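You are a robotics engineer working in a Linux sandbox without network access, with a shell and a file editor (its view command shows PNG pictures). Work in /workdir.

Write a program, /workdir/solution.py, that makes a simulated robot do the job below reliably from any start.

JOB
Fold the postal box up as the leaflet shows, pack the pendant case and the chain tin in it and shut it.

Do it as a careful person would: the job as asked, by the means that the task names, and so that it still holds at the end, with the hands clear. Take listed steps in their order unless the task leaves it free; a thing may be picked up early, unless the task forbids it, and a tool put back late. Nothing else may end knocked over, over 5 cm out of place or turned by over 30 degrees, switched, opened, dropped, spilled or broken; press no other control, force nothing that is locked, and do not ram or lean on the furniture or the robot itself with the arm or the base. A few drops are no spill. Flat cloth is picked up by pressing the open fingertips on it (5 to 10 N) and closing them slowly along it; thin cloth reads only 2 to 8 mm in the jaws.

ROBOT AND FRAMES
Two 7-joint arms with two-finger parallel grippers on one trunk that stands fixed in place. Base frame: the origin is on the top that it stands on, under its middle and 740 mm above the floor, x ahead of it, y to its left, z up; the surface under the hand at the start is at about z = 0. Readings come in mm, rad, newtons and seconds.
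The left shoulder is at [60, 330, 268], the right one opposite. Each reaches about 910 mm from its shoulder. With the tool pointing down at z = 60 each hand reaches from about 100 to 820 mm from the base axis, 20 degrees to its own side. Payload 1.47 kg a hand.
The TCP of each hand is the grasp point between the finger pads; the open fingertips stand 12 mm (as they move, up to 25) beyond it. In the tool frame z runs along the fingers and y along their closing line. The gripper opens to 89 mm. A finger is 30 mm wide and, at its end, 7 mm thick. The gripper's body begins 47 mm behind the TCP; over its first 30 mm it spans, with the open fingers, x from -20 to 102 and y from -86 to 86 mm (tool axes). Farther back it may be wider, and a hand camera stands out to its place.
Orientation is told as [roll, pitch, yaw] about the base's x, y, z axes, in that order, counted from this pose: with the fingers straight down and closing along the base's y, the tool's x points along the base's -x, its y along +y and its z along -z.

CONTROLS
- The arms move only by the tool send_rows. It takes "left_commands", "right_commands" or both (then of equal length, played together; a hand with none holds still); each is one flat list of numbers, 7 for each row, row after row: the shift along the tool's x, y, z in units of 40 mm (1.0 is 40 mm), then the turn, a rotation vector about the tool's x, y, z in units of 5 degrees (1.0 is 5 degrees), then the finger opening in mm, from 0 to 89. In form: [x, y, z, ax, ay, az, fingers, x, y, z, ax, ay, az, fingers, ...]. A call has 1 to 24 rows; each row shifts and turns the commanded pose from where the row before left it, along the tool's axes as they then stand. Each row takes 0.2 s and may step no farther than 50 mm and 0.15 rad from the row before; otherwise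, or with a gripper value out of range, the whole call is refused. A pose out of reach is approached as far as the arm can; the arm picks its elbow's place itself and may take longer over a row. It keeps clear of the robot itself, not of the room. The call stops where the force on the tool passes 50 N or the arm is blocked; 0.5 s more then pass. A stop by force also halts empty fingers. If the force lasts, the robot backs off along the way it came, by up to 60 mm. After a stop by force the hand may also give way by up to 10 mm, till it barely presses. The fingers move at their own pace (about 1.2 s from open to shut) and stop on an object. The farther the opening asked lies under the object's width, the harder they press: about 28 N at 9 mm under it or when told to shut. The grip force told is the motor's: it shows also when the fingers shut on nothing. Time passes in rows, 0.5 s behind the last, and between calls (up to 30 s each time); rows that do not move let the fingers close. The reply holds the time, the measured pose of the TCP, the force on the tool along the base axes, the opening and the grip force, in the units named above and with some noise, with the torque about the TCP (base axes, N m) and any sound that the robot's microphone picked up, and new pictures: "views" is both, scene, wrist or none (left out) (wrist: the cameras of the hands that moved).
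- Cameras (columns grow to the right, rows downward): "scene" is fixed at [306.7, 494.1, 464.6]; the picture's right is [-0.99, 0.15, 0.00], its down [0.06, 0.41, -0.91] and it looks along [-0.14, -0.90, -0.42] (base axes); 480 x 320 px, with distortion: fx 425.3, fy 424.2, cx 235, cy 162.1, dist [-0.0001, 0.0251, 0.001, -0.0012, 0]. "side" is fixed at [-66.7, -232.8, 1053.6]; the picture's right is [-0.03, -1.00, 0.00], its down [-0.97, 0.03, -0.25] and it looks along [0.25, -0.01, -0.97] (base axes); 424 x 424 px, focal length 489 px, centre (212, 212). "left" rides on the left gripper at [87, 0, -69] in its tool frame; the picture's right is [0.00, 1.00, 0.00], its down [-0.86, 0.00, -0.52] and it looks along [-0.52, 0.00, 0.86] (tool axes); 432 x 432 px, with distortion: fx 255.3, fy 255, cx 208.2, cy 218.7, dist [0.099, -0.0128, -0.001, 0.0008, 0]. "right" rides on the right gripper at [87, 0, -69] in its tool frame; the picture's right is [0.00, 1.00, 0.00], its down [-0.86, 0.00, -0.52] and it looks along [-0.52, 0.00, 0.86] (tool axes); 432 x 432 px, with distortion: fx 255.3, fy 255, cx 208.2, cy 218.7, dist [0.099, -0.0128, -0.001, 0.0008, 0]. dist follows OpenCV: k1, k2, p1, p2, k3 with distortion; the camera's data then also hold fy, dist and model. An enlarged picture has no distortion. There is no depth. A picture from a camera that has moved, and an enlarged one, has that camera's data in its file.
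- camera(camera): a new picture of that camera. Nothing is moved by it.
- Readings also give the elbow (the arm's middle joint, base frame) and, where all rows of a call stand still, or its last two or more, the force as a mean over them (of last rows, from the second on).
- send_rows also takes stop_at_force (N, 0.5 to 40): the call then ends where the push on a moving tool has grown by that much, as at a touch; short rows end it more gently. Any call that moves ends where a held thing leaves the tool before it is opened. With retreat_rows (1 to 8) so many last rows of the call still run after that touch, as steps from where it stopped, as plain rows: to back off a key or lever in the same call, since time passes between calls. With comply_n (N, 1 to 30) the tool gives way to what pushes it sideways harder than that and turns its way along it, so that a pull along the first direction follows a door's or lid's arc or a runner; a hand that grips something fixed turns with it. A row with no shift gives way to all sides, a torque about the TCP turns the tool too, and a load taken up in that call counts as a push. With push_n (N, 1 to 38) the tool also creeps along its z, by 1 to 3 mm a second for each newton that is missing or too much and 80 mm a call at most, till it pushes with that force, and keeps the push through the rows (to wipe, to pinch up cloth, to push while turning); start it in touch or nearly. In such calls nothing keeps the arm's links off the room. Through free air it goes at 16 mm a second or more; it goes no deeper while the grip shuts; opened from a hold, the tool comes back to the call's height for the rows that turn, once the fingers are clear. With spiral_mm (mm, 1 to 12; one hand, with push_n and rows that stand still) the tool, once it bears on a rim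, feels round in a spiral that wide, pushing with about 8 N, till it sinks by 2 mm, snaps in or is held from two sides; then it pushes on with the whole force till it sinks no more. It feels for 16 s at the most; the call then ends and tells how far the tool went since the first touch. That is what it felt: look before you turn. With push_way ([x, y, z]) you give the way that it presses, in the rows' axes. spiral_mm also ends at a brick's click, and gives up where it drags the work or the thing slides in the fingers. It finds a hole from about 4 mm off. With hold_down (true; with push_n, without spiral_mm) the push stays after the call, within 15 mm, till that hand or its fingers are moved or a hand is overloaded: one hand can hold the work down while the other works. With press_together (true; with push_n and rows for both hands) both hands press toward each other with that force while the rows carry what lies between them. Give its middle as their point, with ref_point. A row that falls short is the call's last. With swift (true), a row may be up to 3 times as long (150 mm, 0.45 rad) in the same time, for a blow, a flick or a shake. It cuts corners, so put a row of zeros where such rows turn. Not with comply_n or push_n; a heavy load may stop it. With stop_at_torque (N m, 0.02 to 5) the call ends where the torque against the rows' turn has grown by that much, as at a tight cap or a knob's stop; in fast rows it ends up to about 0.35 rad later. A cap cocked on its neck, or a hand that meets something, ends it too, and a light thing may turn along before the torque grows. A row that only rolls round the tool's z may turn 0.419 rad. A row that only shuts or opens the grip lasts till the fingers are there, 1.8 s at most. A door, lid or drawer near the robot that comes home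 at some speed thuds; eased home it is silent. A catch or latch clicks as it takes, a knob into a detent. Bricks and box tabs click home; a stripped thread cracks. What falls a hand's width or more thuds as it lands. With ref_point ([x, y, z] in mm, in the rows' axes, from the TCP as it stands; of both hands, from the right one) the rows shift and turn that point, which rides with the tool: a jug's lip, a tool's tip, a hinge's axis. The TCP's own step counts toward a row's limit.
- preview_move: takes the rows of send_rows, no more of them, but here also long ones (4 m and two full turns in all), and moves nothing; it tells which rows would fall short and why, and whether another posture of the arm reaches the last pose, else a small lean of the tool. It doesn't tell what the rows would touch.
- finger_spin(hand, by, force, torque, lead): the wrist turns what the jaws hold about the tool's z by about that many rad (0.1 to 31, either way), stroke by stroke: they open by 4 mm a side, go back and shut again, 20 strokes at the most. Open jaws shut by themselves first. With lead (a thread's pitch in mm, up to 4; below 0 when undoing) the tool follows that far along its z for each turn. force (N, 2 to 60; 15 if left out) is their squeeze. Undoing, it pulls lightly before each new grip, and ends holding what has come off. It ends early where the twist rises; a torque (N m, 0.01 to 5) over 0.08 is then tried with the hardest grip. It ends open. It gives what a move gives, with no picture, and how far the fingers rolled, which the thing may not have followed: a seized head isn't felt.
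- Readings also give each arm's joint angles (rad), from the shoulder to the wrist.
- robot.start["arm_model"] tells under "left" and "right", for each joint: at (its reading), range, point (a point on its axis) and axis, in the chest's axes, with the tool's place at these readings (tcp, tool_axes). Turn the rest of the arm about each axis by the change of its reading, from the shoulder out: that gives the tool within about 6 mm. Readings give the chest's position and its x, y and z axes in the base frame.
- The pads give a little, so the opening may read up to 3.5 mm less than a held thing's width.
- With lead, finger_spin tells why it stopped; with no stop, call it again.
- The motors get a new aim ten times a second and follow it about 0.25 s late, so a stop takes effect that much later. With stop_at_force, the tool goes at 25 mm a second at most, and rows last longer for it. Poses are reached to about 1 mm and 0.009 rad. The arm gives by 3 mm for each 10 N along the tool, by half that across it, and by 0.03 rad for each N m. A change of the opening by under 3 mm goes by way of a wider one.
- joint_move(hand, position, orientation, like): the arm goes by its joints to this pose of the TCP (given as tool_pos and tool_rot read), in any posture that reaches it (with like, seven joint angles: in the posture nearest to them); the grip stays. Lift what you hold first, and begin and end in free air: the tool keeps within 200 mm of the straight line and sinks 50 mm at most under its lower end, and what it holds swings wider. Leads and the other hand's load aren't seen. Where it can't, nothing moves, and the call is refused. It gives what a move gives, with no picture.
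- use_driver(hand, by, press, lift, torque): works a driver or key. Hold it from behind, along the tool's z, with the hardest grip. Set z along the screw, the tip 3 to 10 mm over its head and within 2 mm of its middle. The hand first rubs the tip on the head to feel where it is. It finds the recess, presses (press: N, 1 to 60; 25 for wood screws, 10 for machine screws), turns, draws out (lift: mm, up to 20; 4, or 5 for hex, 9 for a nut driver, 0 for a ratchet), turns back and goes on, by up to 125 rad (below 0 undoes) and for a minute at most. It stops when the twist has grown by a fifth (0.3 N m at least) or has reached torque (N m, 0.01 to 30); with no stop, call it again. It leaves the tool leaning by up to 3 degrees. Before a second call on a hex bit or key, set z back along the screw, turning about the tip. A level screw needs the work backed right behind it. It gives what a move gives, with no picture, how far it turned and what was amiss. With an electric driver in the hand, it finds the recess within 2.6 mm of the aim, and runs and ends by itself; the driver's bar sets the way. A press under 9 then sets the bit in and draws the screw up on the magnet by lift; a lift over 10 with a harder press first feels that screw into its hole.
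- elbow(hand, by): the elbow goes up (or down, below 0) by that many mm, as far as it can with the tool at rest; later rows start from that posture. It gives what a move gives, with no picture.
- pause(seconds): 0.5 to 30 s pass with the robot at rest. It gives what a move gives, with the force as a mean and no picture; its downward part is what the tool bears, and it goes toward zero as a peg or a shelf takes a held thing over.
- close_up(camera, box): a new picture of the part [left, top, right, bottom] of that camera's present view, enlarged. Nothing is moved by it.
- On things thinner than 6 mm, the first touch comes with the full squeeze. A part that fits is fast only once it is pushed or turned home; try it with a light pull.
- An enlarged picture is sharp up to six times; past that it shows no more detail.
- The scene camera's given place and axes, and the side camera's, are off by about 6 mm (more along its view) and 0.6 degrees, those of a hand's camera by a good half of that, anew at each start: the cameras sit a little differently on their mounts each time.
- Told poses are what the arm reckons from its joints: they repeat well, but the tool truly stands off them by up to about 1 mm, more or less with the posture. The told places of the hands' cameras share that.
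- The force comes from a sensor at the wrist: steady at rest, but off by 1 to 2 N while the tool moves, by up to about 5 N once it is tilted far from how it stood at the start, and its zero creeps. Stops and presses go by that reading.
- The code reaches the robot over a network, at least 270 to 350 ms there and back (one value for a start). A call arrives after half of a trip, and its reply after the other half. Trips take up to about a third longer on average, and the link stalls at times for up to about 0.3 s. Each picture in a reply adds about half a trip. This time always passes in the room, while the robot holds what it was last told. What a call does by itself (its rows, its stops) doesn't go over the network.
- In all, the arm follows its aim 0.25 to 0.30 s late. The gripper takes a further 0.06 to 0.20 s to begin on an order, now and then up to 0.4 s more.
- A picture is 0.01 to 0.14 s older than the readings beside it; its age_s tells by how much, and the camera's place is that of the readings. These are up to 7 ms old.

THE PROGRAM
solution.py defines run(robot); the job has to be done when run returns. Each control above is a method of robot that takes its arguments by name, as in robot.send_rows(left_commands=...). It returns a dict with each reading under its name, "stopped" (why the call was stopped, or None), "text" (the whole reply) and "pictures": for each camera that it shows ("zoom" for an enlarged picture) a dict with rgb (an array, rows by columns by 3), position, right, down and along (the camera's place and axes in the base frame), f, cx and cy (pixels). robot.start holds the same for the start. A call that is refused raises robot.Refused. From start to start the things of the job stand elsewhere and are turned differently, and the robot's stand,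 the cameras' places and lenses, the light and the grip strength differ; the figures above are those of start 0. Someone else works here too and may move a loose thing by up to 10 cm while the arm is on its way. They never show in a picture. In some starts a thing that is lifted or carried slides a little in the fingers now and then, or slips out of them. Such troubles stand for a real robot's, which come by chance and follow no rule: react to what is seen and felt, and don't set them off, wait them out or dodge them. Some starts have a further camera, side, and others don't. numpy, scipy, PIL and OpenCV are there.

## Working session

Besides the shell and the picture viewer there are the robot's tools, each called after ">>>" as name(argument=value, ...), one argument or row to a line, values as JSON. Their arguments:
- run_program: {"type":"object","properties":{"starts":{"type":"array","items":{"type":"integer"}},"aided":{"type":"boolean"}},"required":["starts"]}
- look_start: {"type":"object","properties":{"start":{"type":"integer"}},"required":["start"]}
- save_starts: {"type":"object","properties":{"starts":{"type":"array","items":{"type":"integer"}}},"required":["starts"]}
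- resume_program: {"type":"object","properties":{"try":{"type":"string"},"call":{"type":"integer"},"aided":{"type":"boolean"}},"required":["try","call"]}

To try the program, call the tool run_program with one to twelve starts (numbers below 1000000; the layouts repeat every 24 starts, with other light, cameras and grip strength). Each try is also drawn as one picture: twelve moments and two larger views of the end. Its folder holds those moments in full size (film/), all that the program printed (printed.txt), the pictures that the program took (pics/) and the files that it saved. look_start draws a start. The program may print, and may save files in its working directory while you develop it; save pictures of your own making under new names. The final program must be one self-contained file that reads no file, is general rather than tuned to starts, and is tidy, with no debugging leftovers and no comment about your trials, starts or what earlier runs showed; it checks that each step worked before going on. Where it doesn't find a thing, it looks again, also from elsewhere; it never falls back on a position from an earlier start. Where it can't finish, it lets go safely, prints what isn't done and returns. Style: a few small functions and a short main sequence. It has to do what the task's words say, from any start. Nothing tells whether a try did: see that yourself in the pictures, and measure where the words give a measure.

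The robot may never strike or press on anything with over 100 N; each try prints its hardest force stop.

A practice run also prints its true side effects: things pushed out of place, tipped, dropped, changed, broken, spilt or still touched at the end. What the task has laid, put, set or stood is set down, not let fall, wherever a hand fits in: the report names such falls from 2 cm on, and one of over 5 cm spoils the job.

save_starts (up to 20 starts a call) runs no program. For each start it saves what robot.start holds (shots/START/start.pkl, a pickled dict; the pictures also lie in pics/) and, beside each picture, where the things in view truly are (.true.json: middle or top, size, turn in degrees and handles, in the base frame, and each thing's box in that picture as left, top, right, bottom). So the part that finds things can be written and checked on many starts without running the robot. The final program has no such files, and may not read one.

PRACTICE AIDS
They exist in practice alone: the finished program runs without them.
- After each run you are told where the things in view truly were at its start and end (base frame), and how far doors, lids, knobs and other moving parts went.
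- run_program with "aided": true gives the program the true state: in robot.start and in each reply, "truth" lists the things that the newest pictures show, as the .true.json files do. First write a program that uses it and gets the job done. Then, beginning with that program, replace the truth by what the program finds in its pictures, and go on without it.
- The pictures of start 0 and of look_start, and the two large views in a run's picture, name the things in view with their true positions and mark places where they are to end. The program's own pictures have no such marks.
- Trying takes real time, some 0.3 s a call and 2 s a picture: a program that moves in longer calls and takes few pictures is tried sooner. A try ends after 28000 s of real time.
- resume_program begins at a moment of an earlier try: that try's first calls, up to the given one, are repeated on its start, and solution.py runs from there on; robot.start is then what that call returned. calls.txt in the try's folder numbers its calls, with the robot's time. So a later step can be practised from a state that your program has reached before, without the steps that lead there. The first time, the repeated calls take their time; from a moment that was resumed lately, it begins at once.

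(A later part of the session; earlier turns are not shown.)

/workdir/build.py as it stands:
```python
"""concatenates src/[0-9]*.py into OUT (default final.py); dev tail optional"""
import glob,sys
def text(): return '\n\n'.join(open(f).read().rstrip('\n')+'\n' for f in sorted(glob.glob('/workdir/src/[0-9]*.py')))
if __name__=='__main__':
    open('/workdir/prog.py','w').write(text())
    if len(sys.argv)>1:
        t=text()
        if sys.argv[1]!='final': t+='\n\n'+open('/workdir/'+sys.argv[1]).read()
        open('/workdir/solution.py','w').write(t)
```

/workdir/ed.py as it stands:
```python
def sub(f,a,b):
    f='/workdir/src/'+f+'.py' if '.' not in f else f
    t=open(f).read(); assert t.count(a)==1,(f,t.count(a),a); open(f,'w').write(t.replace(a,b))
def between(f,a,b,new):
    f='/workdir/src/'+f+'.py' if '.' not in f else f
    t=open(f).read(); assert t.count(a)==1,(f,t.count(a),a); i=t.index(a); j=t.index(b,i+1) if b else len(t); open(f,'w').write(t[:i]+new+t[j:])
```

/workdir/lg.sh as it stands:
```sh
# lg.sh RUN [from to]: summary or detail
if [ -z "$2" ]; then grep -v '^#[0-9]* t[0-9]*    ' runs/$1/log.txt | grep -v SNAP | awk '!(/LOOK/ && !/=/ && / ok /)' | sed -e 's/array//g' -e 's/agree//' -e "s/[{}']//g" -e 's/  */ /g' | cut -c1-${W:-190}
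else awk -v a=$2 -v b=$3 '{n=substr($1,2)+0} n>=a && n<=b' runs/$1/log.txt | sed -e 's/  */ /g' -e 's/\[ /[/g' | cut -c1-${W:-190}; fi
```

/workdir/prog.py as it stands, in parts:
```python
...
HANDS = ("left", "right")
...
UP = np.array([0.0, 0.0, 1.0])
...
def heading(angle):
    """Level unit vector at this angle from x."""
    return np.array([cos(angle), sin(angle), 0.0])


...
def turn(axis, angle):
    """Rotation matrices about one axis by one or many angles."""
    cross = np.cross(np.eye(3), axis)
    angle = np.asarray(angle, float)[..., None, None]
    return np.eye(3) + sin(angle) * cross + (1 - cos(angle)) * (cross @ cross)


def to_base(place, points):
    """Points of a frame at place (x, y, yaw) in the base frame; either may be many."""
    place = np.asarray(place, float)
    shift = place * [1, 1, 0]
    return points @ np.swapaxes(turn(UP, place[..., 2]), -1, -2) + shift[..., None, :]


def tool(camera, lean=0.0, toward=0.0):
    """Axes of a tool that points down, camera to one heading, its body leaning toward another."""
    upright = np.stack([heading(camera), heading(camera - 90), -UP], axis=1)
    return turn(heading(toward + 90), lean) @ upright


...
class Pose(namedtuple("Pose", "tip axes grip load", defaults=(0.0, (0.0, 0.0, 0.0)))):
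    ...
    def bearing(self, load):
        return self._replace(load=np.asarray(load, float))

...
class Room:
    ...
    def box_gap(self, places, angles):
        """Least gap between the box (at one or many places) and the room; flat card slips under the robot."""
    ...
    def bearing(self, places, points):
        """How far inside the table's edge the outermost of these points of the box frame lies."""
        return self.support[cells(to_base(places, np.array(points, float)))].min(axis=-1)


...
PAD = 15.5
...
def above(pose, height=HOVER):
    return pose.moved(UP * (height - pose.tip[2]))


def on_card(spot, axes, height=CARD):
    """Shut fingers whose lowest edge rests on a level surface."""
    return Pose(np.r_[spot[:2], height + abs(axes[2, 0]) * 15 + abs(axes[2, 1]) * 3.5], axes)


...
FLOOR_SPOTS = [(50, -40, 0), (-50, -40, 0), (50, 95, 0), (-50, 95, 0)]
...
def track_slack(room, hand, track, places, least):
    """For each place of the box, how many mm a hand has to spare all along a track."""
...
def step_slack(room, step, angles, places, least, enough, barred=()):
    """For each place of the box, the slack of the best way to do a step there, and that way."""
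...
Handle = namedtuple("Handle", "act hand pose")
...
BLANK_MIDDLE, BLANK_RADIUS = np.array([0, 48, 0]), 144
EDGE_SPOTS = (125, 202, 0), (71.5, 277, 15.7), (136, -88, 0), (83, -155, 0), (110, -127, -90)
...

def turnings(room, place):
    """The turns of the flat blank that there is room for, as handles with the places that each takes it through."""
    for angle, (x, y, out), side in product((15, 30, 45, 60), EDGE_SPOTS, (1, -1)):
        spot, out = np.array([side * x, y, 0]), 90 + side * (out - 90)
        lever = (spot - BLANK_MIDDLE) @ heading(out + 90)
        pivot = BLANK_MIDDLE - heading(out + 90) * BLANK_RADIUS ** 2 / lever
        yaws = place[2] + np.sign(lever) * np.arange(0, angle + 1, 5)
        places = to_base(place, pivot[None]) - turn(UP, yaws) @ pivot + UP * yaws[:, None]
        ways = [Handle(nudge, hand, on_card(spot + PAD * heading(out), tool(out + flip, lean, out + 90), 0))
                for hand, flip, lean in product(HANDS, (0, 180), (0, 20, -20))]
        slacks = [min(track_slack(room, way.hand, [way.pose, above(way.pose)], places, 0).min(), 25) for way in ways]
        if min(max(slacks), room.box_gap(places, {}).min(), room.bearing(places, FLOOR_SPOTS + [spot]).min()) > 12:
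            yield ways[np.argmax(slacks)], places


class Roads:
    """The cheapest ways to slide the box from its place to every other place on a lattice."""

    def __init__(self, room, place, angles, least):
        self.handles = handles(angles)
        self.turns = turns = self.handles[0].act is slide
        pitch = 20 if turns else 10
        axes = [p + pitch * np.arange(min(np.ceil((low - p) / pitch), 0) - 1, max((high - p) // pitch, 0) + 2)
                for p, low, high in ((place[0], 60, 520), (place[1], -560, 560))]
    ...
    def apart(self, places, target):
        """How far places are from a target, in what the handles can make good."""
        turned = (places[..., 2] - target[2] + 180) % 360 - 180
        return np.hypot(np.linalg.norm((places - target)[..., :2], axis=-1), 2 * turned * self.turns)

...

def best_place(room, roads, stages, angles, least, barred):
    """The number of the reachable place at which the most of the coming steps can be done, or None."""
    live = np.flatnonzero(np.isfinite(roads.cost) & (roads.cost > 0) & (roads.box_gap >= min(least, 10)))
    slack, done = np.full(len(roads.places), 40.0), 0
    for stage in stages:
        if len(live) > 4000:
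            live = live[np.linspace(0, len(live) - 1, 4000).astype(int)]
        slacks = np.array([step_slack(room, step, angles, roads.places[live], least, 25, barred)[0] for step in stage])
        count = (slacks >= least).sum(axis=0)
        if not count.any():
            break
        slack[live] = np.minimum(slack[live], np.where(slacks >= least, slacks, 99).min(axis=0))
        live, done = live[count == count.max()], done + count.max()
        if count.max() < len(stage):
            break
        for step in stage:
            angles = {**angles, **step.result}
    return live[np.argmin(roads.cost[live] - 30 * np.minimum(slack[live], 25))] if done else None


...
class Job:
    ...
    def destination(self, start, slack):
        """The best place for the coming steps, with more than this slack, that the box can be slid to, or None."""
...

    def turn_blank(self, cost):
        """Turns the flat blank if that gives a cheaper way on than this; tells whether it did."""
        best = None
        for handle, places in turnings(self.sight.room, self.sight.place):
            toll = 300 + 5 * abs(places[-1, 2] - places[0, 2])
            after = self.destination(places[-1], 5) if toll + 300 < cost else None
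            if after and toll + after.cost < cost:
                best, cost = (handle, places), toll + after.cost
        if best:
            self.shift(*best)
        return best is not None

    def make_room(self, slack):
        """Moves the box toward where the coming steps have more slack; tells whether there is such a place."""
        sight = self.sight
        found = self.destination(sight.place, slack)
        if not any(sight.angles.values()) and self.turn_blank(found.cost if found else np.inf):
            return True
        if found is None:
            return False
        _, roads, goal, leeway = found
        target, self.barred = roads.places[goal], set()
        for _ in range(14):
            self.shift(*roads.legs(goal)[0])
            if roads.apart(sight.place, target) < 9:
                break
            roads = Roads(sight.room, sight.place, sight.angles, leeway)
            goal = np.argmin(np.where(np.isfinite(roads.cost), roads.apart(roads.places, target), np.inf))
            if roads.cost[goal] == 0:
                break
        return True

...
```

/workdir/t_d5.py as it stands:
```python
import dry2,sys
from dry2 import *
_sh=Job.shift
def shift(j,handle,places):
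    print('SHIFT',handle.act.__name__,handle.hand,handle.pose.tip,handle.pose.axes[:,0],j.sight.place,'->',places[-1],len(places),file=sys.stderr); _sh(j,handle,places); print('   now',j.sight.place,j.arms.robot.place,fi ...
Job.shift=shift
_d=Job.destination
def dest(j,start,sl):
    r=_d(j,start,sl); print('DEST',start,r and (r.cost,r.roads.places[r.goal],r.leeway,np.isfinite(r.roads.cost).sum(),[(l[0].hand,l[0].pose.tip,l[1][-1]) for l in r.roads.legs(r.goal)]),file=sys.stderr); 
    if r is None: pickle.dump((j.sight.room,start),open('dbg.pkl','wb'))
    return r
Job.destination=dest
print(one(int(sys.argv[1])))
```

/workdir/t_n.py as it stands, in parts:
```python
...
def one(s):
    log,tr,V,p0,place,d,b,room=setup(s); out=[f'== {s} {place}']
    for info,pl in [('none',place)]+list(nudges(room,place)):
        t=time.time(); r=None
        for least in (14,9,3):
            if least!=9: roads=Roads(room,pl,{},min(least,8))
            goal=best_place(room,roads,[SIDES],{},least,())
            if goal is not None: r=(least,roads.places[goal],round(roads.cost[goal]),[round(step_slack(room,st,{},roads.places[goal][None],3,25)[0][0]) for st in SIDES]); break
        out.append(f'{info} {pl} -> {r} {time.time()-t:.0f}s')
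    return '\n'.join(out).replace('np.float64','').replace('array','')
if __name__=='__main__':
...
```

View /workdir/v/s.png

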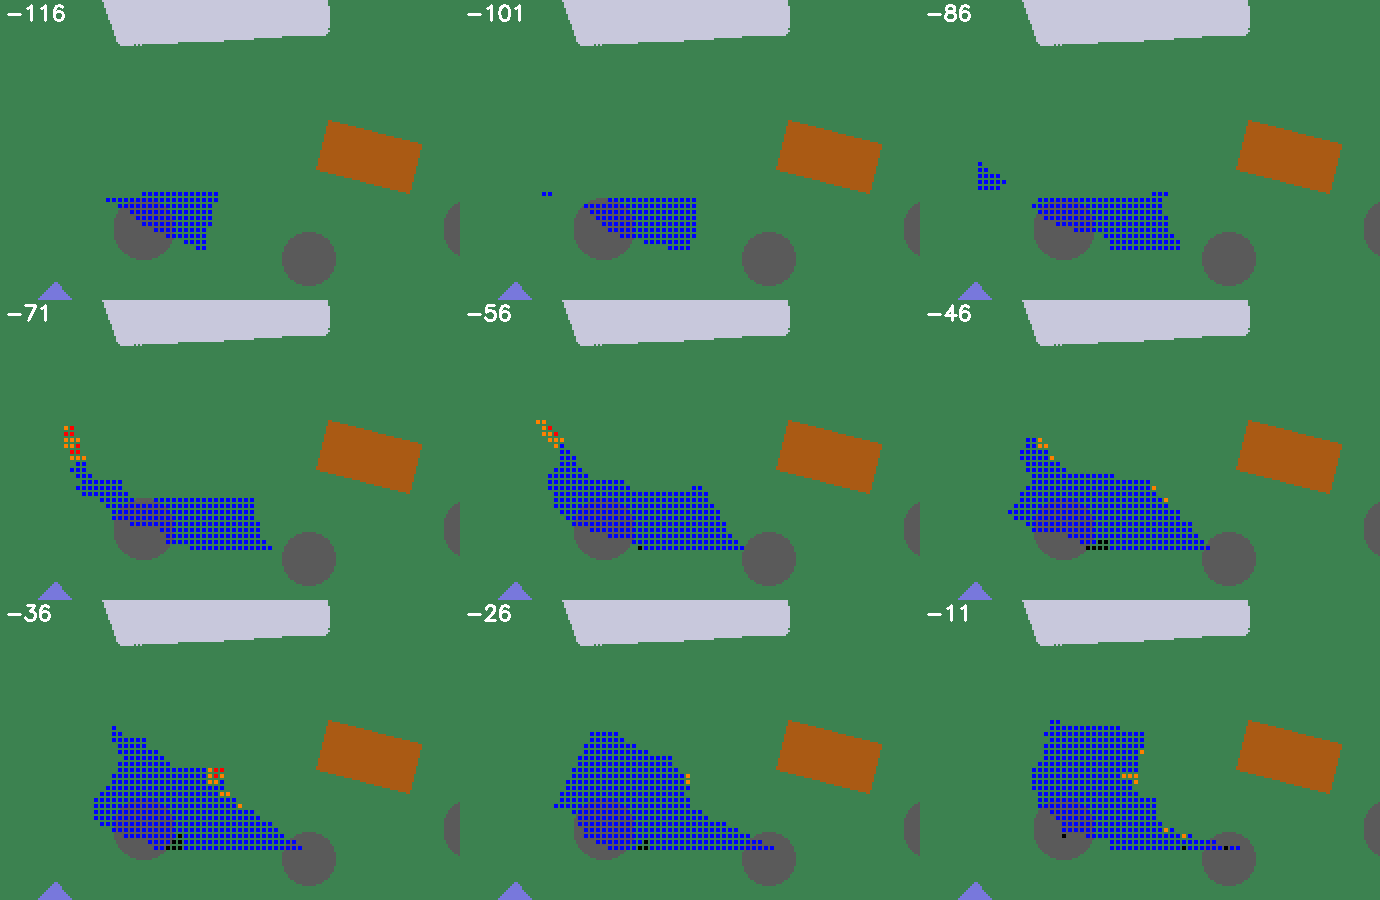

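```bash
cd /workdir; cat > e1.py <<'EOF'
from ed import *
between('6_plan','def turnings(','class Roads','''def turning(room, place, angle):
    """The handle with the most room that turns the flat blank by this angle, and the places on the way; or None."""
    best, most = None, 12
    for (x, y, out), side in product(EDGE_SPOTS, (1, -1)):
        spot, out = np.array([side * x, y, 0]), 90 + side * (out - 90)
        lever = (spot - BLANK_MIDDLE) @ heading(out + 90)
        pivot = BLANK_MIDDLE - heading(out + 90) * BLANK_RADIUS ** 2 / lever
        yaws = place[2] + np.linspace(0, angle, abs(angle) // 5 + 2)
        places = to_base(place, pivot[None]) - turn(UP, yaws) @ pivot + UP * yaws[:, None]
        gap = min(room.box_gap(places, {}).min(), room.bearing(places, FLOOR_SPOTS + [spot]).min(), 25)
        for hand, flip, lean in product(HANDS, (0, 180), (0, 20, -20)) if lever * angle > 0 else ():
            pose = on_card(spot + PAD * heading(out), tool(out + flip, lean, out + 90), 0)
            slack = min(gap, track_slack(room, hand, [pose, above(pose)], places, 0).min()) - abs(lean) / 5
            if slack > most:
                best, most = (Handle(nudge, hand, pose), places), slack
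    return best


''')
between('6_plan','def best_place(',None,'''def dead_end(room, stage, angles, place):
    """Whether the box, folded as far as it can be at this place, is shut off from the rest of its stage."""
    rest = [step for step in stage if step_slack(room, step, angles, place[None], 3, 3)[0][0] < 3]
    for step in stage:
        angles = angles if step in rest else {**angles, **step.result}
    return bool(rest) and best_place(room, Roads(room, place, angles, 3), [rest], angles, 3, ()) is None


def best_place(room, roads, stages, angles, least, barred):
    """The number of the reachable place at which the most of the coming steps can be done, or None."""
    live = np.flatnonzero(np.isfinite(roads.cost) & (roads.cost > 0) & (roads.box_gap >= min(least, 10)))
    slack, done, later = np.full(len(roads.places), 40.0), 0, angles
    for stage in stages:
        if len(live) > 4000:
            live = live[np.linspace(0, len(live) - 1, 4000).astype(int)]
        slacks = np.array([step_slack(room, step, later, roads.places[live], least, 25, barred)[0] for step in stage])
        count = (slacks >= least).sum(axis=0)
        if not count.any():
            break
        slack[live] = np.minimum(slack[live], np.where(slacks >= least, slacks, 99).min(axis=0))
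        live, done = live[count == count.max()], done + count.max()
        if count.max() < len(stage):
            break
        for step in stage:
            later = {**later, **step.result}
    while done and len(live):
        goal = live[np.argmin(roads.cost[live] - 30 * np.minimum(slack[live], 25))]
        if roads.turns or not dead_end(room, stages[0], angles, roads.places[goal]):
            return goal
        live = live[roads.apart(roads.places[live], roads.places[goal]) > 100]
    return None
''')
between('9_job','    def turn_blank(','    def make_room','''    def turn_blank(self, cost, slack):
        """Turns the flat blank if that gives a cheaper way on than this; tells whether it did."""
        best = None
        for angle, sense in product((8, 15, 22, 30, 37, 45, 60), (1, -1)):
            toll = 300 + 5 * angle
            way = toll + 300 < cost and turning(self.sight.room, self.sight.place, angle * sense)
            after = way and self.destination(way[1][-1], slack)
            if after and toll + after.cost < cost:
                best, cost = way, toll + after.cost
        if best:
            self.shift(*best)
        return best is not None

''')
sub('9_job','self.turn_blank(found.cost if found else np.inf):','self.turn_blank(found.cost if found else np.inf, slack):')
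EOF
python3 e1.py; python3 build.py; (OMP_NUM_THREADS=1 OPENBLAS_NUM_THREADS=1 timeout 570 python3 dry2.py -v 12 > o12.txt &) ; OMP_NUM_THREADS=1 OPENBLAS_NUM_THREADS=1 timeout 570 python3 t_d5.py 21 -v 2>&1 | sed -e 's/array//g' -e 's/np.float64//g' -e 's/  */ /g' | cut -c1-300 | grep -v now | grep -v slide| head -50; cat o12.txt
```

```text
DEST [ 68. 166. -71.] None
DEST [ 64. 177. -63.] None
DEST [ 71. 154. -79.] None
DEST [ 58. 186. -56.] None
DEST [ 73. 144. -86.] None
DEST [ 52. 195. -49.] ((1048.4967011969932), ([142., 145., -49.]), 3, np.int64(429), [('right', ([65., 0., 3.]), ([142., 145., -49.]))])
DEST [ 60. 145. -93.] None
DEST [ 43. 203. -41.] ((445.7025636939264), ([163., 173., -41.]), 8, np.int64(484), [('right', ([65., 0., 3.]), ([163., 173., -41.]))])
SHIFT nudge right [140. 202. 0.] [1. 0. 0.] [ 68. 166. -71.] -> [ 43. 203. -41.] 8
DEST [ 43. 203. -46.] ((932.0076304512297), ([143., 143., -46.]), 3, np.int64(476), [('right', ([65., 0., 3.]), ([143., 143., -46.]))])
DEST [ 34. 212. -38.] ((708.8023054168688), ([184., 172., -38.]), 8, np.int64(525), [('right', ([65., 0., 9.]), ([184., 172., -38.]))])
DEST [ 45. 196. -54.] ((1278.7880831224095), ([255., 436., -54.]), 8, np.int64(438), [('right', ([65., 0., 3.]), ([ 65., 206., -54.])), ('left', ([ 0., 190., 9.]), ([255., 436., -54.]))])
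DEST [ 28. 206. -31.] ((960.7), ([148., 206., -31.]), 3, np.int64(563), [('right', ([65., 0., 9.]), ([148., 206., -31.]))])
DEST [ 45. 188. -61.] None
DEST [ 21. 206. -24.] ((887.4603407970428), ([151., 156., -24.]), 8, np.int64(585), [('right', ([ 0., -50., 9.]), ([151., 156., -24.]))])
DEST [ 45. 181. -68.] None
DEST [ 13. 205. -16.] ((1005.0431956695385), ([173., 215., -16.]), 3, np.int64(619), [('right', ([ 0., -50., 9.]), ([173., 215., -16.]))])
SHIFT drag right [65. 0. 3.] [0. 1. 0.] [ 43. 203. -46.] -> [143. 143. -46.] 11
SHIFT drag right [65. 0. 3.] [0. 1. 0.] [ 99. 175. -46.] -> [139. 145. -46.] 5
SHIFT drag right [65. 0. 3.] [-1. 0. 0.] [127. 154. -46.] -> [137. 144. -46.] 2
SHIFT drag right [65. 0. 3.] [-1. 0. 0.] [134. 147. -46.] -> [144. 147. -46.] 2
DEST [141. 147. -46.] None
DEST [141. 148. -46.] ((613.4492801991132), ([261., 188., 29.]), 8, np.int64(1915), [('right', ([86., 0., 30.]), ([261., 188., 29.]))])
DEST [261. 187. 29.] ((817.474940713054), ([221., 367., 359.]), 8, np.int64(1703), [('left', ([86., 0., 30.]), ([221., 367., 359.]))])
DEST [222. 368. 359.] ((1253.6390169760098), ([222., 208., 456.]), 8, np.int64(1960), [('right', ([86., 0., 30.]), ([222., 208., 456.]))])
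DEST [222. 207. 456.] ((917.1349662900152), ([262., 387., 546.]), 8, np.int64(2304), [('left', ([-86., 0., 30.]), ([262., 387., 546.]))])
DEST [259. 388. 546.] ((561.9160173601886), ([279., 388., 546.]), 8, np.int64(3205), [('left', ([-86., 0., 30.]), ([279., 388., 546.]))])
DEST [279. 389. 546.] ((1725.9116823021227), ([119., 149., 629.]), 8, np.int64(3534), [('left', ([ 0., -68., 28.]), ([219., 189., 711.])), ('right', ([86., 0., 30.]), ([119., 149., 629.]))])
DEST [120. 149. 989.] ((663.1064103487107), ([ 220., 149., 1071.]), 8, np.int64(2638), [('right', ([86., 0., 30.]), ([ 220., 149., 1071.]))])
DEST [ 219. 149. 1071.] ((345.56508322897486), ([ 299., 129., 1086.]), 8, np.int64(3660), [('right', ([ 0., -68., 28.]), ([ 299., 129., 1086.]))])
21: cpu 298 sim 971 calls 545 Nr Dr Dr Dr Dr rs:r@[140. 147. -45.] Sr ls:r@[261. 187. 29.] Sl rfe:r@[221. 367. 359.] rbe:l Sr lfe:l@[221. 208. 457.] lbe:r Sl fw:l@[260. 388. 547.] Sl iw:l@[279. 389. 547.] f:r Sl Sr rw:r@[120. 148. 989.] lw:l Sr bw:l@[ 219. 148. 1071.] pc:r ct:l Sr l:l@[ 299. 129. 10
12: cpu 184 sim 784 calls 439 Nl Dr Dr rs:r@[170. 131. -85.] Sr ls:r@[271. 130. 110.] rfe:l lfe:l lbe:r Sr rbe:l@[289. 269. 372.] fw:r iw:r Sr rw:r@[170. 89. 635.] lw:l Sr f:l@[329. 108. 725.] bw:l pc:l ct:l l:l le:l
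```

```bash
cd /workdir; python3 build.py tail.py
```

```text
(no output)
```

>>> run_program(
  starts=[12,21,20,45,26],
  aided=true,
)

```text
start 12: the program ran to its end; ended at 990 s after 494 calls; force stops 0; side effects: none; picture: runs/039_start12/film.png
truly, at the start (base frame, mm): postal box middle [132.0, 172.0, 2.0], turned -98.0 degrees; pendant case middle [241.0, -149.0, 19.0], turned -75.0 degrees; postal box inside top [134.0, 172.0, 3.0], turned -98.0 degrees; chain tin middle [150.0, -173.0, 18.0], turned -75.0 degrees; postal box left lid wing middle [337.0, 244.0, 2.0], turned to 0.0 degrees (shut 90.0, open 0.0); postal box leaflet middle [587.0, 235.0, 133.0], turned -84.0 degrees; postal box left back ear middle [244.0, 269.0, 2.0], turned to 0.0 degrees (shut 90.0, open 0.0); postal box right lid wing middle [308.0, 44.0, 2.0], turned to 0.0 degrees (shut 90.0, open 0.0); postal box lid middle [319.0, 145.0, 2.0], turned to 0.0 degrees (shut 90.0, open 0.0); postal box lid flap middle [406.0, 132.0, 2.0], turned to 0.0 degrees (shut 90.0, open 0.0); postal box back wall middle [228.0, 158.0, 2.0], turned to -0.0 degrees (shut 90.0, open 0.0); order board middle [195.0, -161.0, 5.0], turned -75.0 degrees; postal box left side middle [149.0, 283.0, 2.0], turned to -0.0 degrees (shut 90.0, open 0.0); postal box right back ear middle [211.0, 47.0, 2.0], turned to 0.0 degrees (shut 90.0, open 0.0)
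truly, at the end (base frame, mm): postal box middle [348.0, 91.0, 2.0], turned -175.0 degrees; pendant case middle [315.0, 84.0, 13.0], turned 100.0 degrees; postal box inside top [349.0, 90.0, 3.0], turned -175.0 degrees; chain tin middle [386.0, 90.0, 12.0], turned 110.0 degrees; postal box wall top middle [342.0, 159.0, 52.0], turned to 92.0 degrees (shut 90.0, open 0.0); postal box lid middle [349.0, 84.0, 52.0], turned to 92.6 degrees (shut 90.0, open 0.0); postal box lid flap middle [343.0, 151.0, 31.0], turned to 87.1 degrees (shut 90.0, open 0.0); postal box inner wall middle [342.0, 156.0, 27.0], turned to 87.2 degrees (shut 90.0, open 0.0); postal box front wall middle [342.0, 163.0, 27.0], turned to 89.4 degrees (shut 90.0, open 0.0); postal box right front ear middle [285.0, 154.0, 27.0], turned to 89.6 degrees (shut 90.0, open 0.0); postal box left lid wing middle [429.0, 95.0, 33.0], turned to 95.4 degrees (shut 90.0, open 0.0); postal box right lid wing middle [267.0, 80.0, 33.0], turned to 89.8 degrees (shut 90.0, open 0.0); postal box left side middle [435.0, 99.0, 27.0], turned to 89.5 degrees (shut 90.0, open 0.0); postal box right side middle [262.0, 83.0, 27.0], turned to 90.3 degrees (shut 90.0, open 0.0); postal box back wall middle [355.0, 19.0, 27.0], turned to 87.5 degrees (shut 90.0, open 0.0); postal box left back ear middle [413.0, 28.0, 27.0], turned to 89.4 degrees (shut 90.0, open 0.0)
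truly, parts that move: postal box left lid wing turns from 90 (shut) to 0 (open) degrees: 0 at the start, 0 to 169.6 on the way, 95.4 at the end; postal box left back ear turns from 90 (shut) to 0 (open) degrees: 0 at the start, -59.7 to 162.2 on the way, 89.4 at the end; postal box right lid wing turns from 90 (shut) to 0 (open) degrees: 0 at the start, 0 to 168.3 on the way, 89.8 at the end; postal box lid turns from 90 (shut) to 0 (open) degrees: 0 at the start, -12 to 92.6 on the way, 92.6 at the end; postal box lid flap turns from 90 (shut) to 0 (open) degrees: 0 at the start, 0 to 104.7 on the way, 87.1 at the end; postal box back wall turns from 90 (shut) to 0 (open) degrees: -0 at the start, -0.5 to 90.5 on the way, 87.5 at the end; postal box left side turns from 90 (shut) to 0 (open) degrees: -0 at the start, -0 to 155.1 on the way, 89.5 at the end; postal box right back ear turns from 90 (shut) to 0 (open) degrees: 0 at the start, -54.9 to 166.7 on the way, 89.5 at the end

start 21: the program ran to its end; ended at 1246 s after 626 calls; force stops 0; side effects: none; picture: runs/039_start21/film.png
truly, at the start (base frame, mm): postal box middle [69.0, 164.0, 2.0], turned -71.0 degrees; pendant case middle [215.0, -76.0, 19.0], turned -15.0 degrees; postal box inside top [71.0, 165.0, 3.0], turned -71.0 degrees; chain tin middle [191.0, -167.0, 18.0], turned -15.0 degrees; postal box leaflet middle [534.0, 173.0, 133.0], turned -87.0 degrees; postal box lid flap middle [331.0, 255.0, 2.0], turned to 0.0 degrees (shut 90.0, open 0.0); order board middle [203.0, -122.0, 5.0], turned -15.0 degrees; postal box lid middle [248.0, 227.0, 2.0], turned to 0.0 degrees (shut 90.0, open 0.0); postal box right lid wing middle [284.0, 132.0, 2.0], turned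 to 0.0 degrees (shut 90.0, open 0.0); postal box left lid wing middle [218.0, 323.0, 2.0], turned to 0.0 degrees (shut 90.0, open 0.0); postal box right back ear middle [198.0, 90.0, 2.0], turned to 0.0 degrees (shut 90.0, open 0.0); postal box back wall middle [161.0, 196.0, 2.0], turned to -0.0 degrees (shut 90.0, open 0.0); postal box left back ear middle [124.0, 302.0, 2.0], turned to 0.0 degrees (shut 90.0, open 0.0)
truly, at the end (base frame, mm): postal box middle [302.0, 94.0, 2.0], turned 1.0 degrees; pendant case middle [339.0, 97.0, 13.0], turned -92.0 degrees; postal box inside top [302.0, 96.0, 3.0], turned 1.0 degrees; chain tin middle [266.0, 98.0, 12.0], turned 17.0 degrees; postal box lid middle [302.0, 101.0, 52.0], turned to 92.6 degrees (shut 90.0, open 0.0); postal box wall top middle [303.0, 26.0, 53.0], turned to 89.8 degrees (shut 90.0, open 0.0); postal box lid flap middle [302.0, 34.0, 31.0], turned to 86.5 degrees (shut 90.0, open 0.0); postal box left lid wing middle [221.0, 97.0, 33.0], turned to 95.0 degrees (shut 90.0, open 0.0); postal box inner wall middle [303.0, 29.0, 27.0], turned to 90.0 degrees (shut 90.0, open 0.0); postal box right lid wing middle [384.0, 99.0, 33.0], turned to 89.8 degrees (shut 90.0, open 0.0); postal box back wall middle [301.0, 167.0, 27.0], turned to 87.5 degrees (shut 90.0, open 0.0); postal box front wall middle [303.0, 22.0, 27.0], turned to 89.5 degrees (shut 90.0, open 0.0); postal box left side middle [215.0, 93.0, 27.0], turned to 89.9 degrees (shut 90.0, open 0.0); postal box right side middle [388.0, 95.0, 27.0], turned to 89.9 degrees (shut 90.0, open 0.0); postal box left back ear middle [243.0, 162.0, 27.0], turned to 89.5 degrees (shut 90.0, open 0.0); postal box left front ear middle [245.0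, 25.0, 27.0], turned to 89.6 degrees (shut 90.0, open 0.0)
truly, parts that move: postal box lid flap turns from 90 (shut) to 0 (open) degrees: 0 at the start, 0 to 102.8 on the way, 86.5 at the end; postal box lid turns from 90 (shut) to 0 (open) degrees: 0 at the start, -6.8 to 92.6 on the way, 92.6 at the end; postal box right lid wing turns from 90 (shut) to 0 (open) degrees: 0 at the start, 0 to 168.3 on the way, 89.8 at the end; postal box left lid wing turns from 90 (shut) to 0 (open) degrees: 0 at the start, 0 to 168.5 on the way, 95 at the end; postal box right back ear turns from 90 (shut) to 0 (open) degrees: 0 at the start, -60.9 to 166.9 on the way, 89.5 at the end; postal box back wall turns from 90 (shut) to 0 (open) degrees: -0 at the start, -0.8 to 90.5 on the way, 87.5 at the end; postal box left back ear turns from 90 (shut) to 0 (open) degrees: 0 at the start, -60.6 to 165.1 on the way, 89.5 at the end; postal box right side turns from 90 (shut) to 0 (open) degrees: -0 at the start, -0 to 155.4 on the way, 89.9 at the end

start 20: the program ran to its end; ended at 1095 s after 591 calls; force stops 0; side effects: none; picture: runs/039_start20/film.png
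truly, at the start (base frame, mm): postal box middle [94.0, -184.0, 2.0], turned 89.0 degrees; pendant case middle [119.0, 198.0, 19.0], turned 9.0 degrees; postal box inside top [93.0, -184.0, 3.0], turned 89.0 degrees; chain tin middle [134.0, 105.0, 18.0], turned 9.0 degrees; postal box inner wall middle [249.0, -187.0, 2.0], turned to -0.0 degrees (shut 90.0, open 0.0); postal box left front ear middle [190.0, -298.0, 2.0], turned to -0.0 degrees (shut 90.0, open 0.0); postal box wall top middle [221.0, -186.0, 2.0], turned to -0.0 degrees (shut 90.0, open 0.0); postal box front wall middle [192.0, -186.0, 2.0], turned to -0.0 degrees (shut 90.0, open 0.0); order board middle [126.0, 151.0, 5.0], turned 9.0 degrees; postal box right front ear middle [194.0, -74.0, 2.0], turned to -0.0 degrees (shut 90.0, open 0.0); postal box left side middle [93.0, -296.0, 2.0], turned to -0.0 degrees (shut 90.0, open 0.0)
truly, at the end (base frame, mm): postal box middle [234.0, -373.0, 2.0], turned -16.0 degrees; pendant case middle [274.0, -381.0, 13.0], turned 77.0 degrees; postal box inside top [234.0, -372.0, 3.0], turned -16.0 degrees; chain tin middle [201.0, -361.0, 12.0], turned 173.0 degrees; postal box wall top middle [215.0, -439.0, 52.0], turned to 93.2 degrees (shut 90.0, open 0.0); postal box lid middle [236.0, -367.0, 52.0], turned to 92.9 degrees (shut 90.0, open 0.0); postal box right front ear middle [270.0, -455.0, 27.0], turned to 89.6 degrees (shut 90.0, open 0.0); postal box right lid wing middle [314.0, -392.0, 33.0], turned to 90.4 degrees (shut 90.0, open 0.0); postal box lid flap middle [217.0, -431.0, 30.0], turned to 86.8 degrees (shut 90.0, open 0.0); postal box right side middle [317.0, -397.0, 27.0], turned to 89.6 degrees (shut 90.0, open 0.0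); postal box front wall middle [214.0, -443.0, 27.0], turned to 89.5 degrees (shut 90.0, open 0.0); postal box inner wall middle [216.0, -436.0, 27.0], turned to 86.0 degrees (shut 90.0, open 0.0); postal box left front ear middle [160.0, -424.0, 27.0], turned to 89.6 degrees (shut 90.0, open 0.0); order board middle [126.0, 151.0, 5.0], turned 9.0 degrees; postal box right back ear middle [308.0, -323.0, 27.0], turned to 89.4 degrees (shut 90.0, open 0.0); postal box back wall middle [253.0, -303.0, 27.0], turned to 87.6 degrees (shut 90.0, open 0.0)
truly, parts that move: postal box inner wall turns from 90 (shut) to 0 (open) degrees: -0 at the start, -2 to 109.2 on the way, 86 at the end; postal box left front ear turns from 90 (shut) to 0 (open) degrees: -0 at the start, -57.2 to 167.9 on the way, 89.6 at the end; postal box wall top turns from 90 (shut) to 0 (open) degrees: -0 at the start, -2.5 to 98 on the way, 93.2 at the end; postal box front wall turns from 90 (shut) to 0 (open) degrees: -0 at the start, -0.3 to 90.5 on the way, 89.5 at the end; postal box right front ear turns from 90 (shut) to 0 (open) degrees: -0 at the start, -52.8 to 166.7 on the way, 89.6 at the end; postal box left side turns from 90 (shut) to 0 (open) degrees: -0 at the start, -0 to 154.3 on the way, 89.9 at the end; postal box right side turns from 90 (shut) to 0 (open) degrees: -0 at the start, -0 to 153 on the way, 89.6 at the end; postal box right back ear turns from 90 (shut) to 0 (open) degrees: 0 at the start, -52.8 to 163.4 on the way, 89.4 at the end

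start 45: the program ran to its end; ended at 1296 s after 630 calls; force stops 0; side effects: none; picture: runs/039_start45/film.png
truly, at the start (base frame, mm): postal box middle [69.0, 164.0, 2.0], turned -71.0 degrees; pendant case middle [215.0, -76.0, 19.0], turned -15.0 degrees; postal box inside top [71.0, 165.0, 3.0], turned -71.0 degrees; chain tin middle [191.0, -167.0, 18.0], turned -15.0 degrees; postal box leaflet middle [534.0, 173.0, 133.0], turned -87.0 degrees; postal box lid flap middle [331.0, 255.0, 2.0], turned to 0.0 degrees (shut 90.0, open 0.0); order board middle [203.0, -122.0, 5.0], turned -15.0 degrees; postal box right lid wing middle [284.0, 132.0, 2.0], turned to 0.0 degrees (shut 90.0, open 0.0); postal box lid middle [248.0, 227.0, 2.0], turned to 0.0 degrees (shut 90.0, open 0.0); postal box left lid wing middle [218.0, 323.0, 2.0], turned to 0.0 degrees (shut 90.0, open 0.0); postal box right back ear middle [198.0, 90.0, 2.0], turned to 0.0 degrees (shut 90.0, open 0.0); postal box back wall middle [161.0, 196.0, 2.0], turned to -0.0 degrees (shut 90.0, open 0.0)
truly, at the end (base frame, mm): postal box middle [309.0, 111.0, 2.0], turned 7.0 degrees; pendant case middle [349.0, 116.0, 13.0], turned 96.0 degrees; postal box inside top [309.0, 113.0, 3.0], turned 7.0 degrees; chain tin middle [272.0, 111.0, 12.0], turned -36.0 degrees; postal box wall top middle [317.0, 43.0, 52.0], turned to 92.5 degrees (shut 90.0, open 0.0); postal box lid middle [308.0, 118.0, 52.0], turned to 92.8 degrees (shut 90.0, open 0.0); postal box lid flap middle [316.0, 51.0, 31.0], turned to 86.9 degrees (shut 90.0, open 0.0); postal box inner wall middle [317.0, 47.0, 27.0], turned to 86.7 degrees (shut 90.0, open 0.0); postal box front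 wall middle [318.0, 40.0, 27.0], turned to 89.5 degrees (shut 90.0, open 0.0); postal box left front ear middle [260.0, 36.0, 27.0], turned to 89.6 degrees (shut 90.0, open 0.0); postal box right front ear middle [374.0, 50.0, 27.0], turned to 89.6 degrees (shut 90.0, open 0.0); postal box left lid wing middle [229.0, 105.0, 33.0], turned to 94.6 degrees (shut 90.0, open 0.0); postal box right lid wing middle [390.0, 125.0, 33.0], turned to 89.8 degrees (shut 90.0, open 0.0); postal box left side middle [223.0, 101.0, 27.0], turned to 89.9 degrees (shut 90.0, open 0.0); postal box right side middle [395.0, 121.0, 27.0], turned to 90.0 degrees (shut 90.0, open 0.0); postal box back wall middle [301.0, 183.0, 27.0], turned to 87.5 degrees (shut 90.0, open 0.0)
truly, parts that move: postal box lid flap turns from 90 (shut) to 0 (open) degrees: 0 at the start, 0 to 102.5 on the way, 86.9 at the end; postal box right lid wing turns from 90 (shut) to 0 (open) degrees: 0 at the start, 0 to 168.8 on the way, 89.8 at the end; postal box lid turns from 90 (shut) to 0 (open) degrees: 0 at the start, -10.5 to 92.8 on the way, 92.8 at the end; postal box left lid wing turns from 90 (shut) to 0 (open) degrees: 0 at the start, 0 to 168.1 on the way, 94.6 at the end; postal box right back ear turns from 90 (shut) to 0 (open) degrees: 0 at the start, -59.4 to 167.8 on the way, 89.5 at the end; postal box back wall turns from 90 (shut) to 0 (open) degrees: -0 at the start, -0.7 to 90.5 on the way, 87.5 at the end; postal box left back ear turns from 90 (shut) to 0 (open) degrees: 0 at the start, -57.9 to 165 on the way, 89.4 at the end; postal box right side turns from 90 (shut) to 0 (open) degrees: -0 at the start, -0 to 155 on the way, 90 at the end
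anew: stopped (right hand): the held thing left the tool; the commanded pose is now the measured one
anew: the pendant case has been moved
anew: stopped in row 4 (right hand): the held thing left the tool; the commanded pose is now the measured one

start 26: the program ran to its end; ended at 779 s after 388 calls; force stops 0; side effects: none; picture: runs/039_start26/film.png
truly, at the start (base frame, mm): postal box middle [138.0, 157.0, 2.0], turned 114.0 degrees; pendant case middle [105.0, 505.0, 19.0], turned 99.0 degrees; postal box inside top [136.0, 156.0, 3.0], turned 114.0 degrees; chain tin middle [197.0, 519.0, 18.0], turned 99.0 degrees; order board middle [151.0, 512.0, 5.0], turned 99.0 degrees; postal box left front ear middle [273.0, 95.0, 2.0], turned to -0.0 degrees (shut 90.0, open 0.0); postal box inner wall middle [279.0, 220.0, 2.0], turned to -0.0 degrees (shut 90.0, open 0.0); postal box wall top middle [253.0, 209.0, 2.0], turned to -0.0 degrees (shut 90.0, open 0.0); postal box left side middle [184.0, 54.0, 2.0], turned to -0.0 degrees (shut 90.0, open 0.0); postal box front wall middle [227.0, 197.0, 2.0], turned to -0.0 degrees (shut 90.0, open 0.0)
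truly, at the end (base frame, mm): postal box middle [220.0, 159.0, 18.0], turned -160.0 degrees; pendant case middle [105.0, 505.0, 19.0], turned 99.0 degrees; postal box inside top [221.0, 158.0, 19.0], turned -160.0 degrees; chain tin middle [197.0, 519.0, 18.0], turned 99.0 degrees; postal box right back ear middle [195.0, 75.0, 54.0], turned to 84.3 degrees (shut 90.0, open 0.0); postal box left lid wing middle [362.0, 6.0, 21.0], turned to 96.5 degrees (shut 90.0, open 0.0); postal box right lid wing middle [197.0, -53.0, 18.0], turned to -58.3 degrees (shut 90.0, open 0.0); postal box right side middle [144.0, 132.0, 59.0], turned to 89.9 degrees (shut 90.0, open 0.0); postal box lid flap middle [314.0, -94.0, 32.0], turned to 44.5 degrees (shut 90.0, open 0.0); postal box lid middle [284.0, -19.0, 17.0], turned to 0.4 degrees (shut 90.0, open 0.0); postal box back wall middle [253.0, 68.0, 17.0], turned to -0.4 degrees (shut 90.0, open 0.0); postal box left back ear middle [302.0, 114.0, 32.0], turned to 84.2 degrees (shut 90.0, open 0.0); postal box right front ear middle [148.0, 206.0, 53.0], turned to 89.6 degrees (shut 90.0, open 0.0); postal box wall top middle [205.0, 227.0, 68.0], turned to 93.1 degrees (shut 90.0, open 0.0); postal box left side middle [304.0, 190.0, 27.0], turned to 90.0 degrees (shut 90.0, open 0.0); postal box inner wall middle [202.0, 222.0, 43.0], turned to 86.1 degrees (shut 90.0, open 0.0)
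truly, parts that move: postal box left front ear turns from 90 (shut) to 0 (open) degrees: -0 at the start, -58.6 to 164.4 on the way, 89.6 at the end; postal box inner wall turns from 90 (shut) to 0 (open) degrees: -0 at the start, -1.4 to 109.6 on the way, 86.1 at the end; postal box wall top turns from 90 (shut) to 0 (open) degrees: -0 at the start, -1.8 to 98 on the way, 93.1 at the end; postal box left side turns from 90 (shut) to 0 (open) degrees: -0 at the start, -0 to 154.7 on the way, 90 at the end; postal box front wall turns from 90 (shut) to 0 (open) degrees: -0 at the start, -0.1 to 90.5 on the way, 89.5 at the end; postal box right front ear turns from 90 (shut) to 0 (open) degrees: -0 at the start, -56.7 to 164.7 on the way, 89.6 at the end; postal box right side turns from 90 (shut) to 0 (open) degrees: -0 at the start, -0 to 154.1 on the way, 89.9 at the end; postal box back wall turns from 90 (shut) to 0 (open) degrees: -0 at the start, -2.5 to 0.4 on the way, -0.4 at the end
giving up, the box is not to be seen; not done: right wing, back wall, pendant case, chain tin, lid, lid's edge
```

```bash
cd /workdir; ./lg.sh 039_start26 | tail -14; n=$(grep 'ACT fold_wing' runs/039_start26/log.txt | tail -1 | sed 's/#\([0-9]*\).*/\1/'); ./lg.sh 039_start26 $((n-5)) $((n+24))
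```

```text
#285 t606 ACT fold_wing side: -1 left lean: 22, toward: -45, distance: 128, camera: 0
#305 t641 LOOK 2 ok [204.3 147.2 561.8] err [-3.2 2. -1.1] 95 7 lw=40/97
#311 t649 LOOK 2 ok [202.3 145.9 562.4] err [-0.8 2.5 -0.3] 159 4 lw=90/nan
#316 t662 ACT fold_flap right lean: 22, toward: -45, distance: 80, camera: 0
#334 t690 LOOK 2 ok [202.6 145.9 562.6] err [-1.1 2.5 -0.3] 96 5 flap=45/45
#339 t702 ACT fold_wing side: 1 left lean: 32, toward: 0, distance: 110, camera: 0
#358 t737 LOOK 2 FAIL [201.3 148.5 563. ] err [nan nan nan] rw=0/-58
#364 t746 LOOK 2 FAIL [201.3 148.5 563. ] err [nan nan nan] rw=0/nan
#369 t752 LOOK 4 FAIL [201.3 148.5 563. ] err [nan nan nan] rw=0/nan
#374 t760 LOOK 6 FAIL [201.3 148.5 563. ] err [nan nan nan] rw=0/nan
#379 t767 LOOK 8 FAIL [201.3 148.5 563. ] err [nan nan nan] rw=0/nan
#385 t775 LOOK 10 FAIL [201.3 148.5 563. ] err [nan nan nan] rw=0/-58
#385 t775 !! Failure the box is not to be seen
#388 t775 END [ 219.8 159.1 -160.2] right back ear: 84.3, left wing: 96.5, right wing: -58.3, right side: 89.9, flap: 44.5, lid: 0.4, back wall: -0.4, left back ear: 84.2, right front ear: 8
#334 t690 LOOK 2 ok [202.6 145.9 562.6] err [-1.1 2.5 -0.3] agree 96 5 flap=45/45
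#334 t690 SNAP ['right wing']
#335 t694 jo r [51.4 350.6 249.9] F[-0.3 0.1 -0.4] g0.0 e152 
#336 t700 jo l [148.6 201.8 115. ] F[-0.7 -0.1 -0.4] g0.0 e191 
#337 t702 jo r [-28.4 202.2 115.2] F[0.7 0. 0.6] g0.0 e223 
#339 t702 LOOK 2 ok [201.3 148.5 563. ] err [-1. -0.4 0.2] agree 104 11 
#339 t702 ACT fold_wing {'side': 1} left {'lean': 32, 'toward': 0, 'distance': 110, 'camera': 0}
#340 t705 se r [-28.5 202.3 115.3] F[0.6 0.1 0.1] g0.0 e1 
#341 t706 se r [-28.1 202.1 18.3] F[0.7 0.1 0.4] g0.0 e1 
#342 t709 se r [-28.2 202.4 9.8] F[-3. -0.2 20.9] g0.0 e12 
#343 t710 se r [-28.1 202.4 9.7] F[-2.2 0.8 30.1] g0.0 e18 
#344 t711 se l [147.9 202.2 114.9] F[-0.2 -0.2 -0.3] g0.0 e1 r [-28.1 202.4 9.7] F[-2.8 0.6 30.2] g0.0 e18 
#345 t713 se l [148.4 202.1 9.9] F[-0.5 -0.1 -0.6] g0.0 e0 r [-28.1 202.4 9.7] F[-2.3 0.7 30.1] g0.0 e18 
#346 t714 se l [148.3 201.2 0. ] F[-1.2 -2. 5.4] g0.0 e3 r [-28.1 202.4 9.7] F[-2.6 0.8 29.9] g0.0 e18 
#347 t717 se l [141.3 201.2 -0.1] F[11.4 -1.1 3.5] g0.0 e7 r [-28.1 202.4 9.7] F[-2.4 0.7 29.9] g0.0 e18 
#348 t719 se l [136.8 201.9 25.9] F[17.3 -0.3 2.4] g0.0 e11 r [-30.1 202.5 9.5] F[-5.6 0.7 28.3] g0.0 e19 
#349 t721 se l [147.6 201.8 14.5] F[-0.3 0. -0.2] g0.0 e0 r [-29.9 202.3 9.5] F[-5.3 0.5 28.2] g0.0 e19 
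#350 t725 se l [101.3 202.3 26. ] F[4.7 0.4 -0.3] g0.0 e3 r [-35.9 204.1 6. ] F[-18.4 0.3 15.5] g0.0 e20 
#351 t728 se l [71.3 202. 11.2] F[10.8 -1.1 5.6] g0.0 e7 r [-35.6 204.1 6.4] F[-16.8 0.7 16.8] g0.0 e20 
#352 t730 pa l [71.2 202.2 11.2] F[10.7 -0.9 5.5] g0.0 e7 r [-35.7 204.2 6.3] F[-16.7 1.1 16.8] g0.0 e20 
#353 t734 se l [123.8 202.3 115.6] F[-0.6 -0.1 0. ] g0.0 e1 r [-35.5 204.2 6.1] F[-17.4 0.9 16.4] g0.0 e20 
#354 t736 se r [-27.7 202. 23.5] F[0.9 -0.3 0.1] g0.0 e1 
#355 t737 se r [-81. 202.5 107.5] F[0.9 -0.2 0.1] g0.0 e0 
#358 t737 LOOK 2 FAIL [201.3 148.5 563. ] err [nan nan nan] agree rw=0/-58
#359 t743 jo l [-0. -0.1 230.9] F[-0.3 -0.2 -0.3] g0.0 e264 
#360 t744 jo r [-80.8 202. 237.5] F[0.8 -0.2 0. ] g0.0 e130 
#361 t746 se l [0.1 0.2 239.8] F[-0.3 -0.5 -0.3] g80.0 e0 
```

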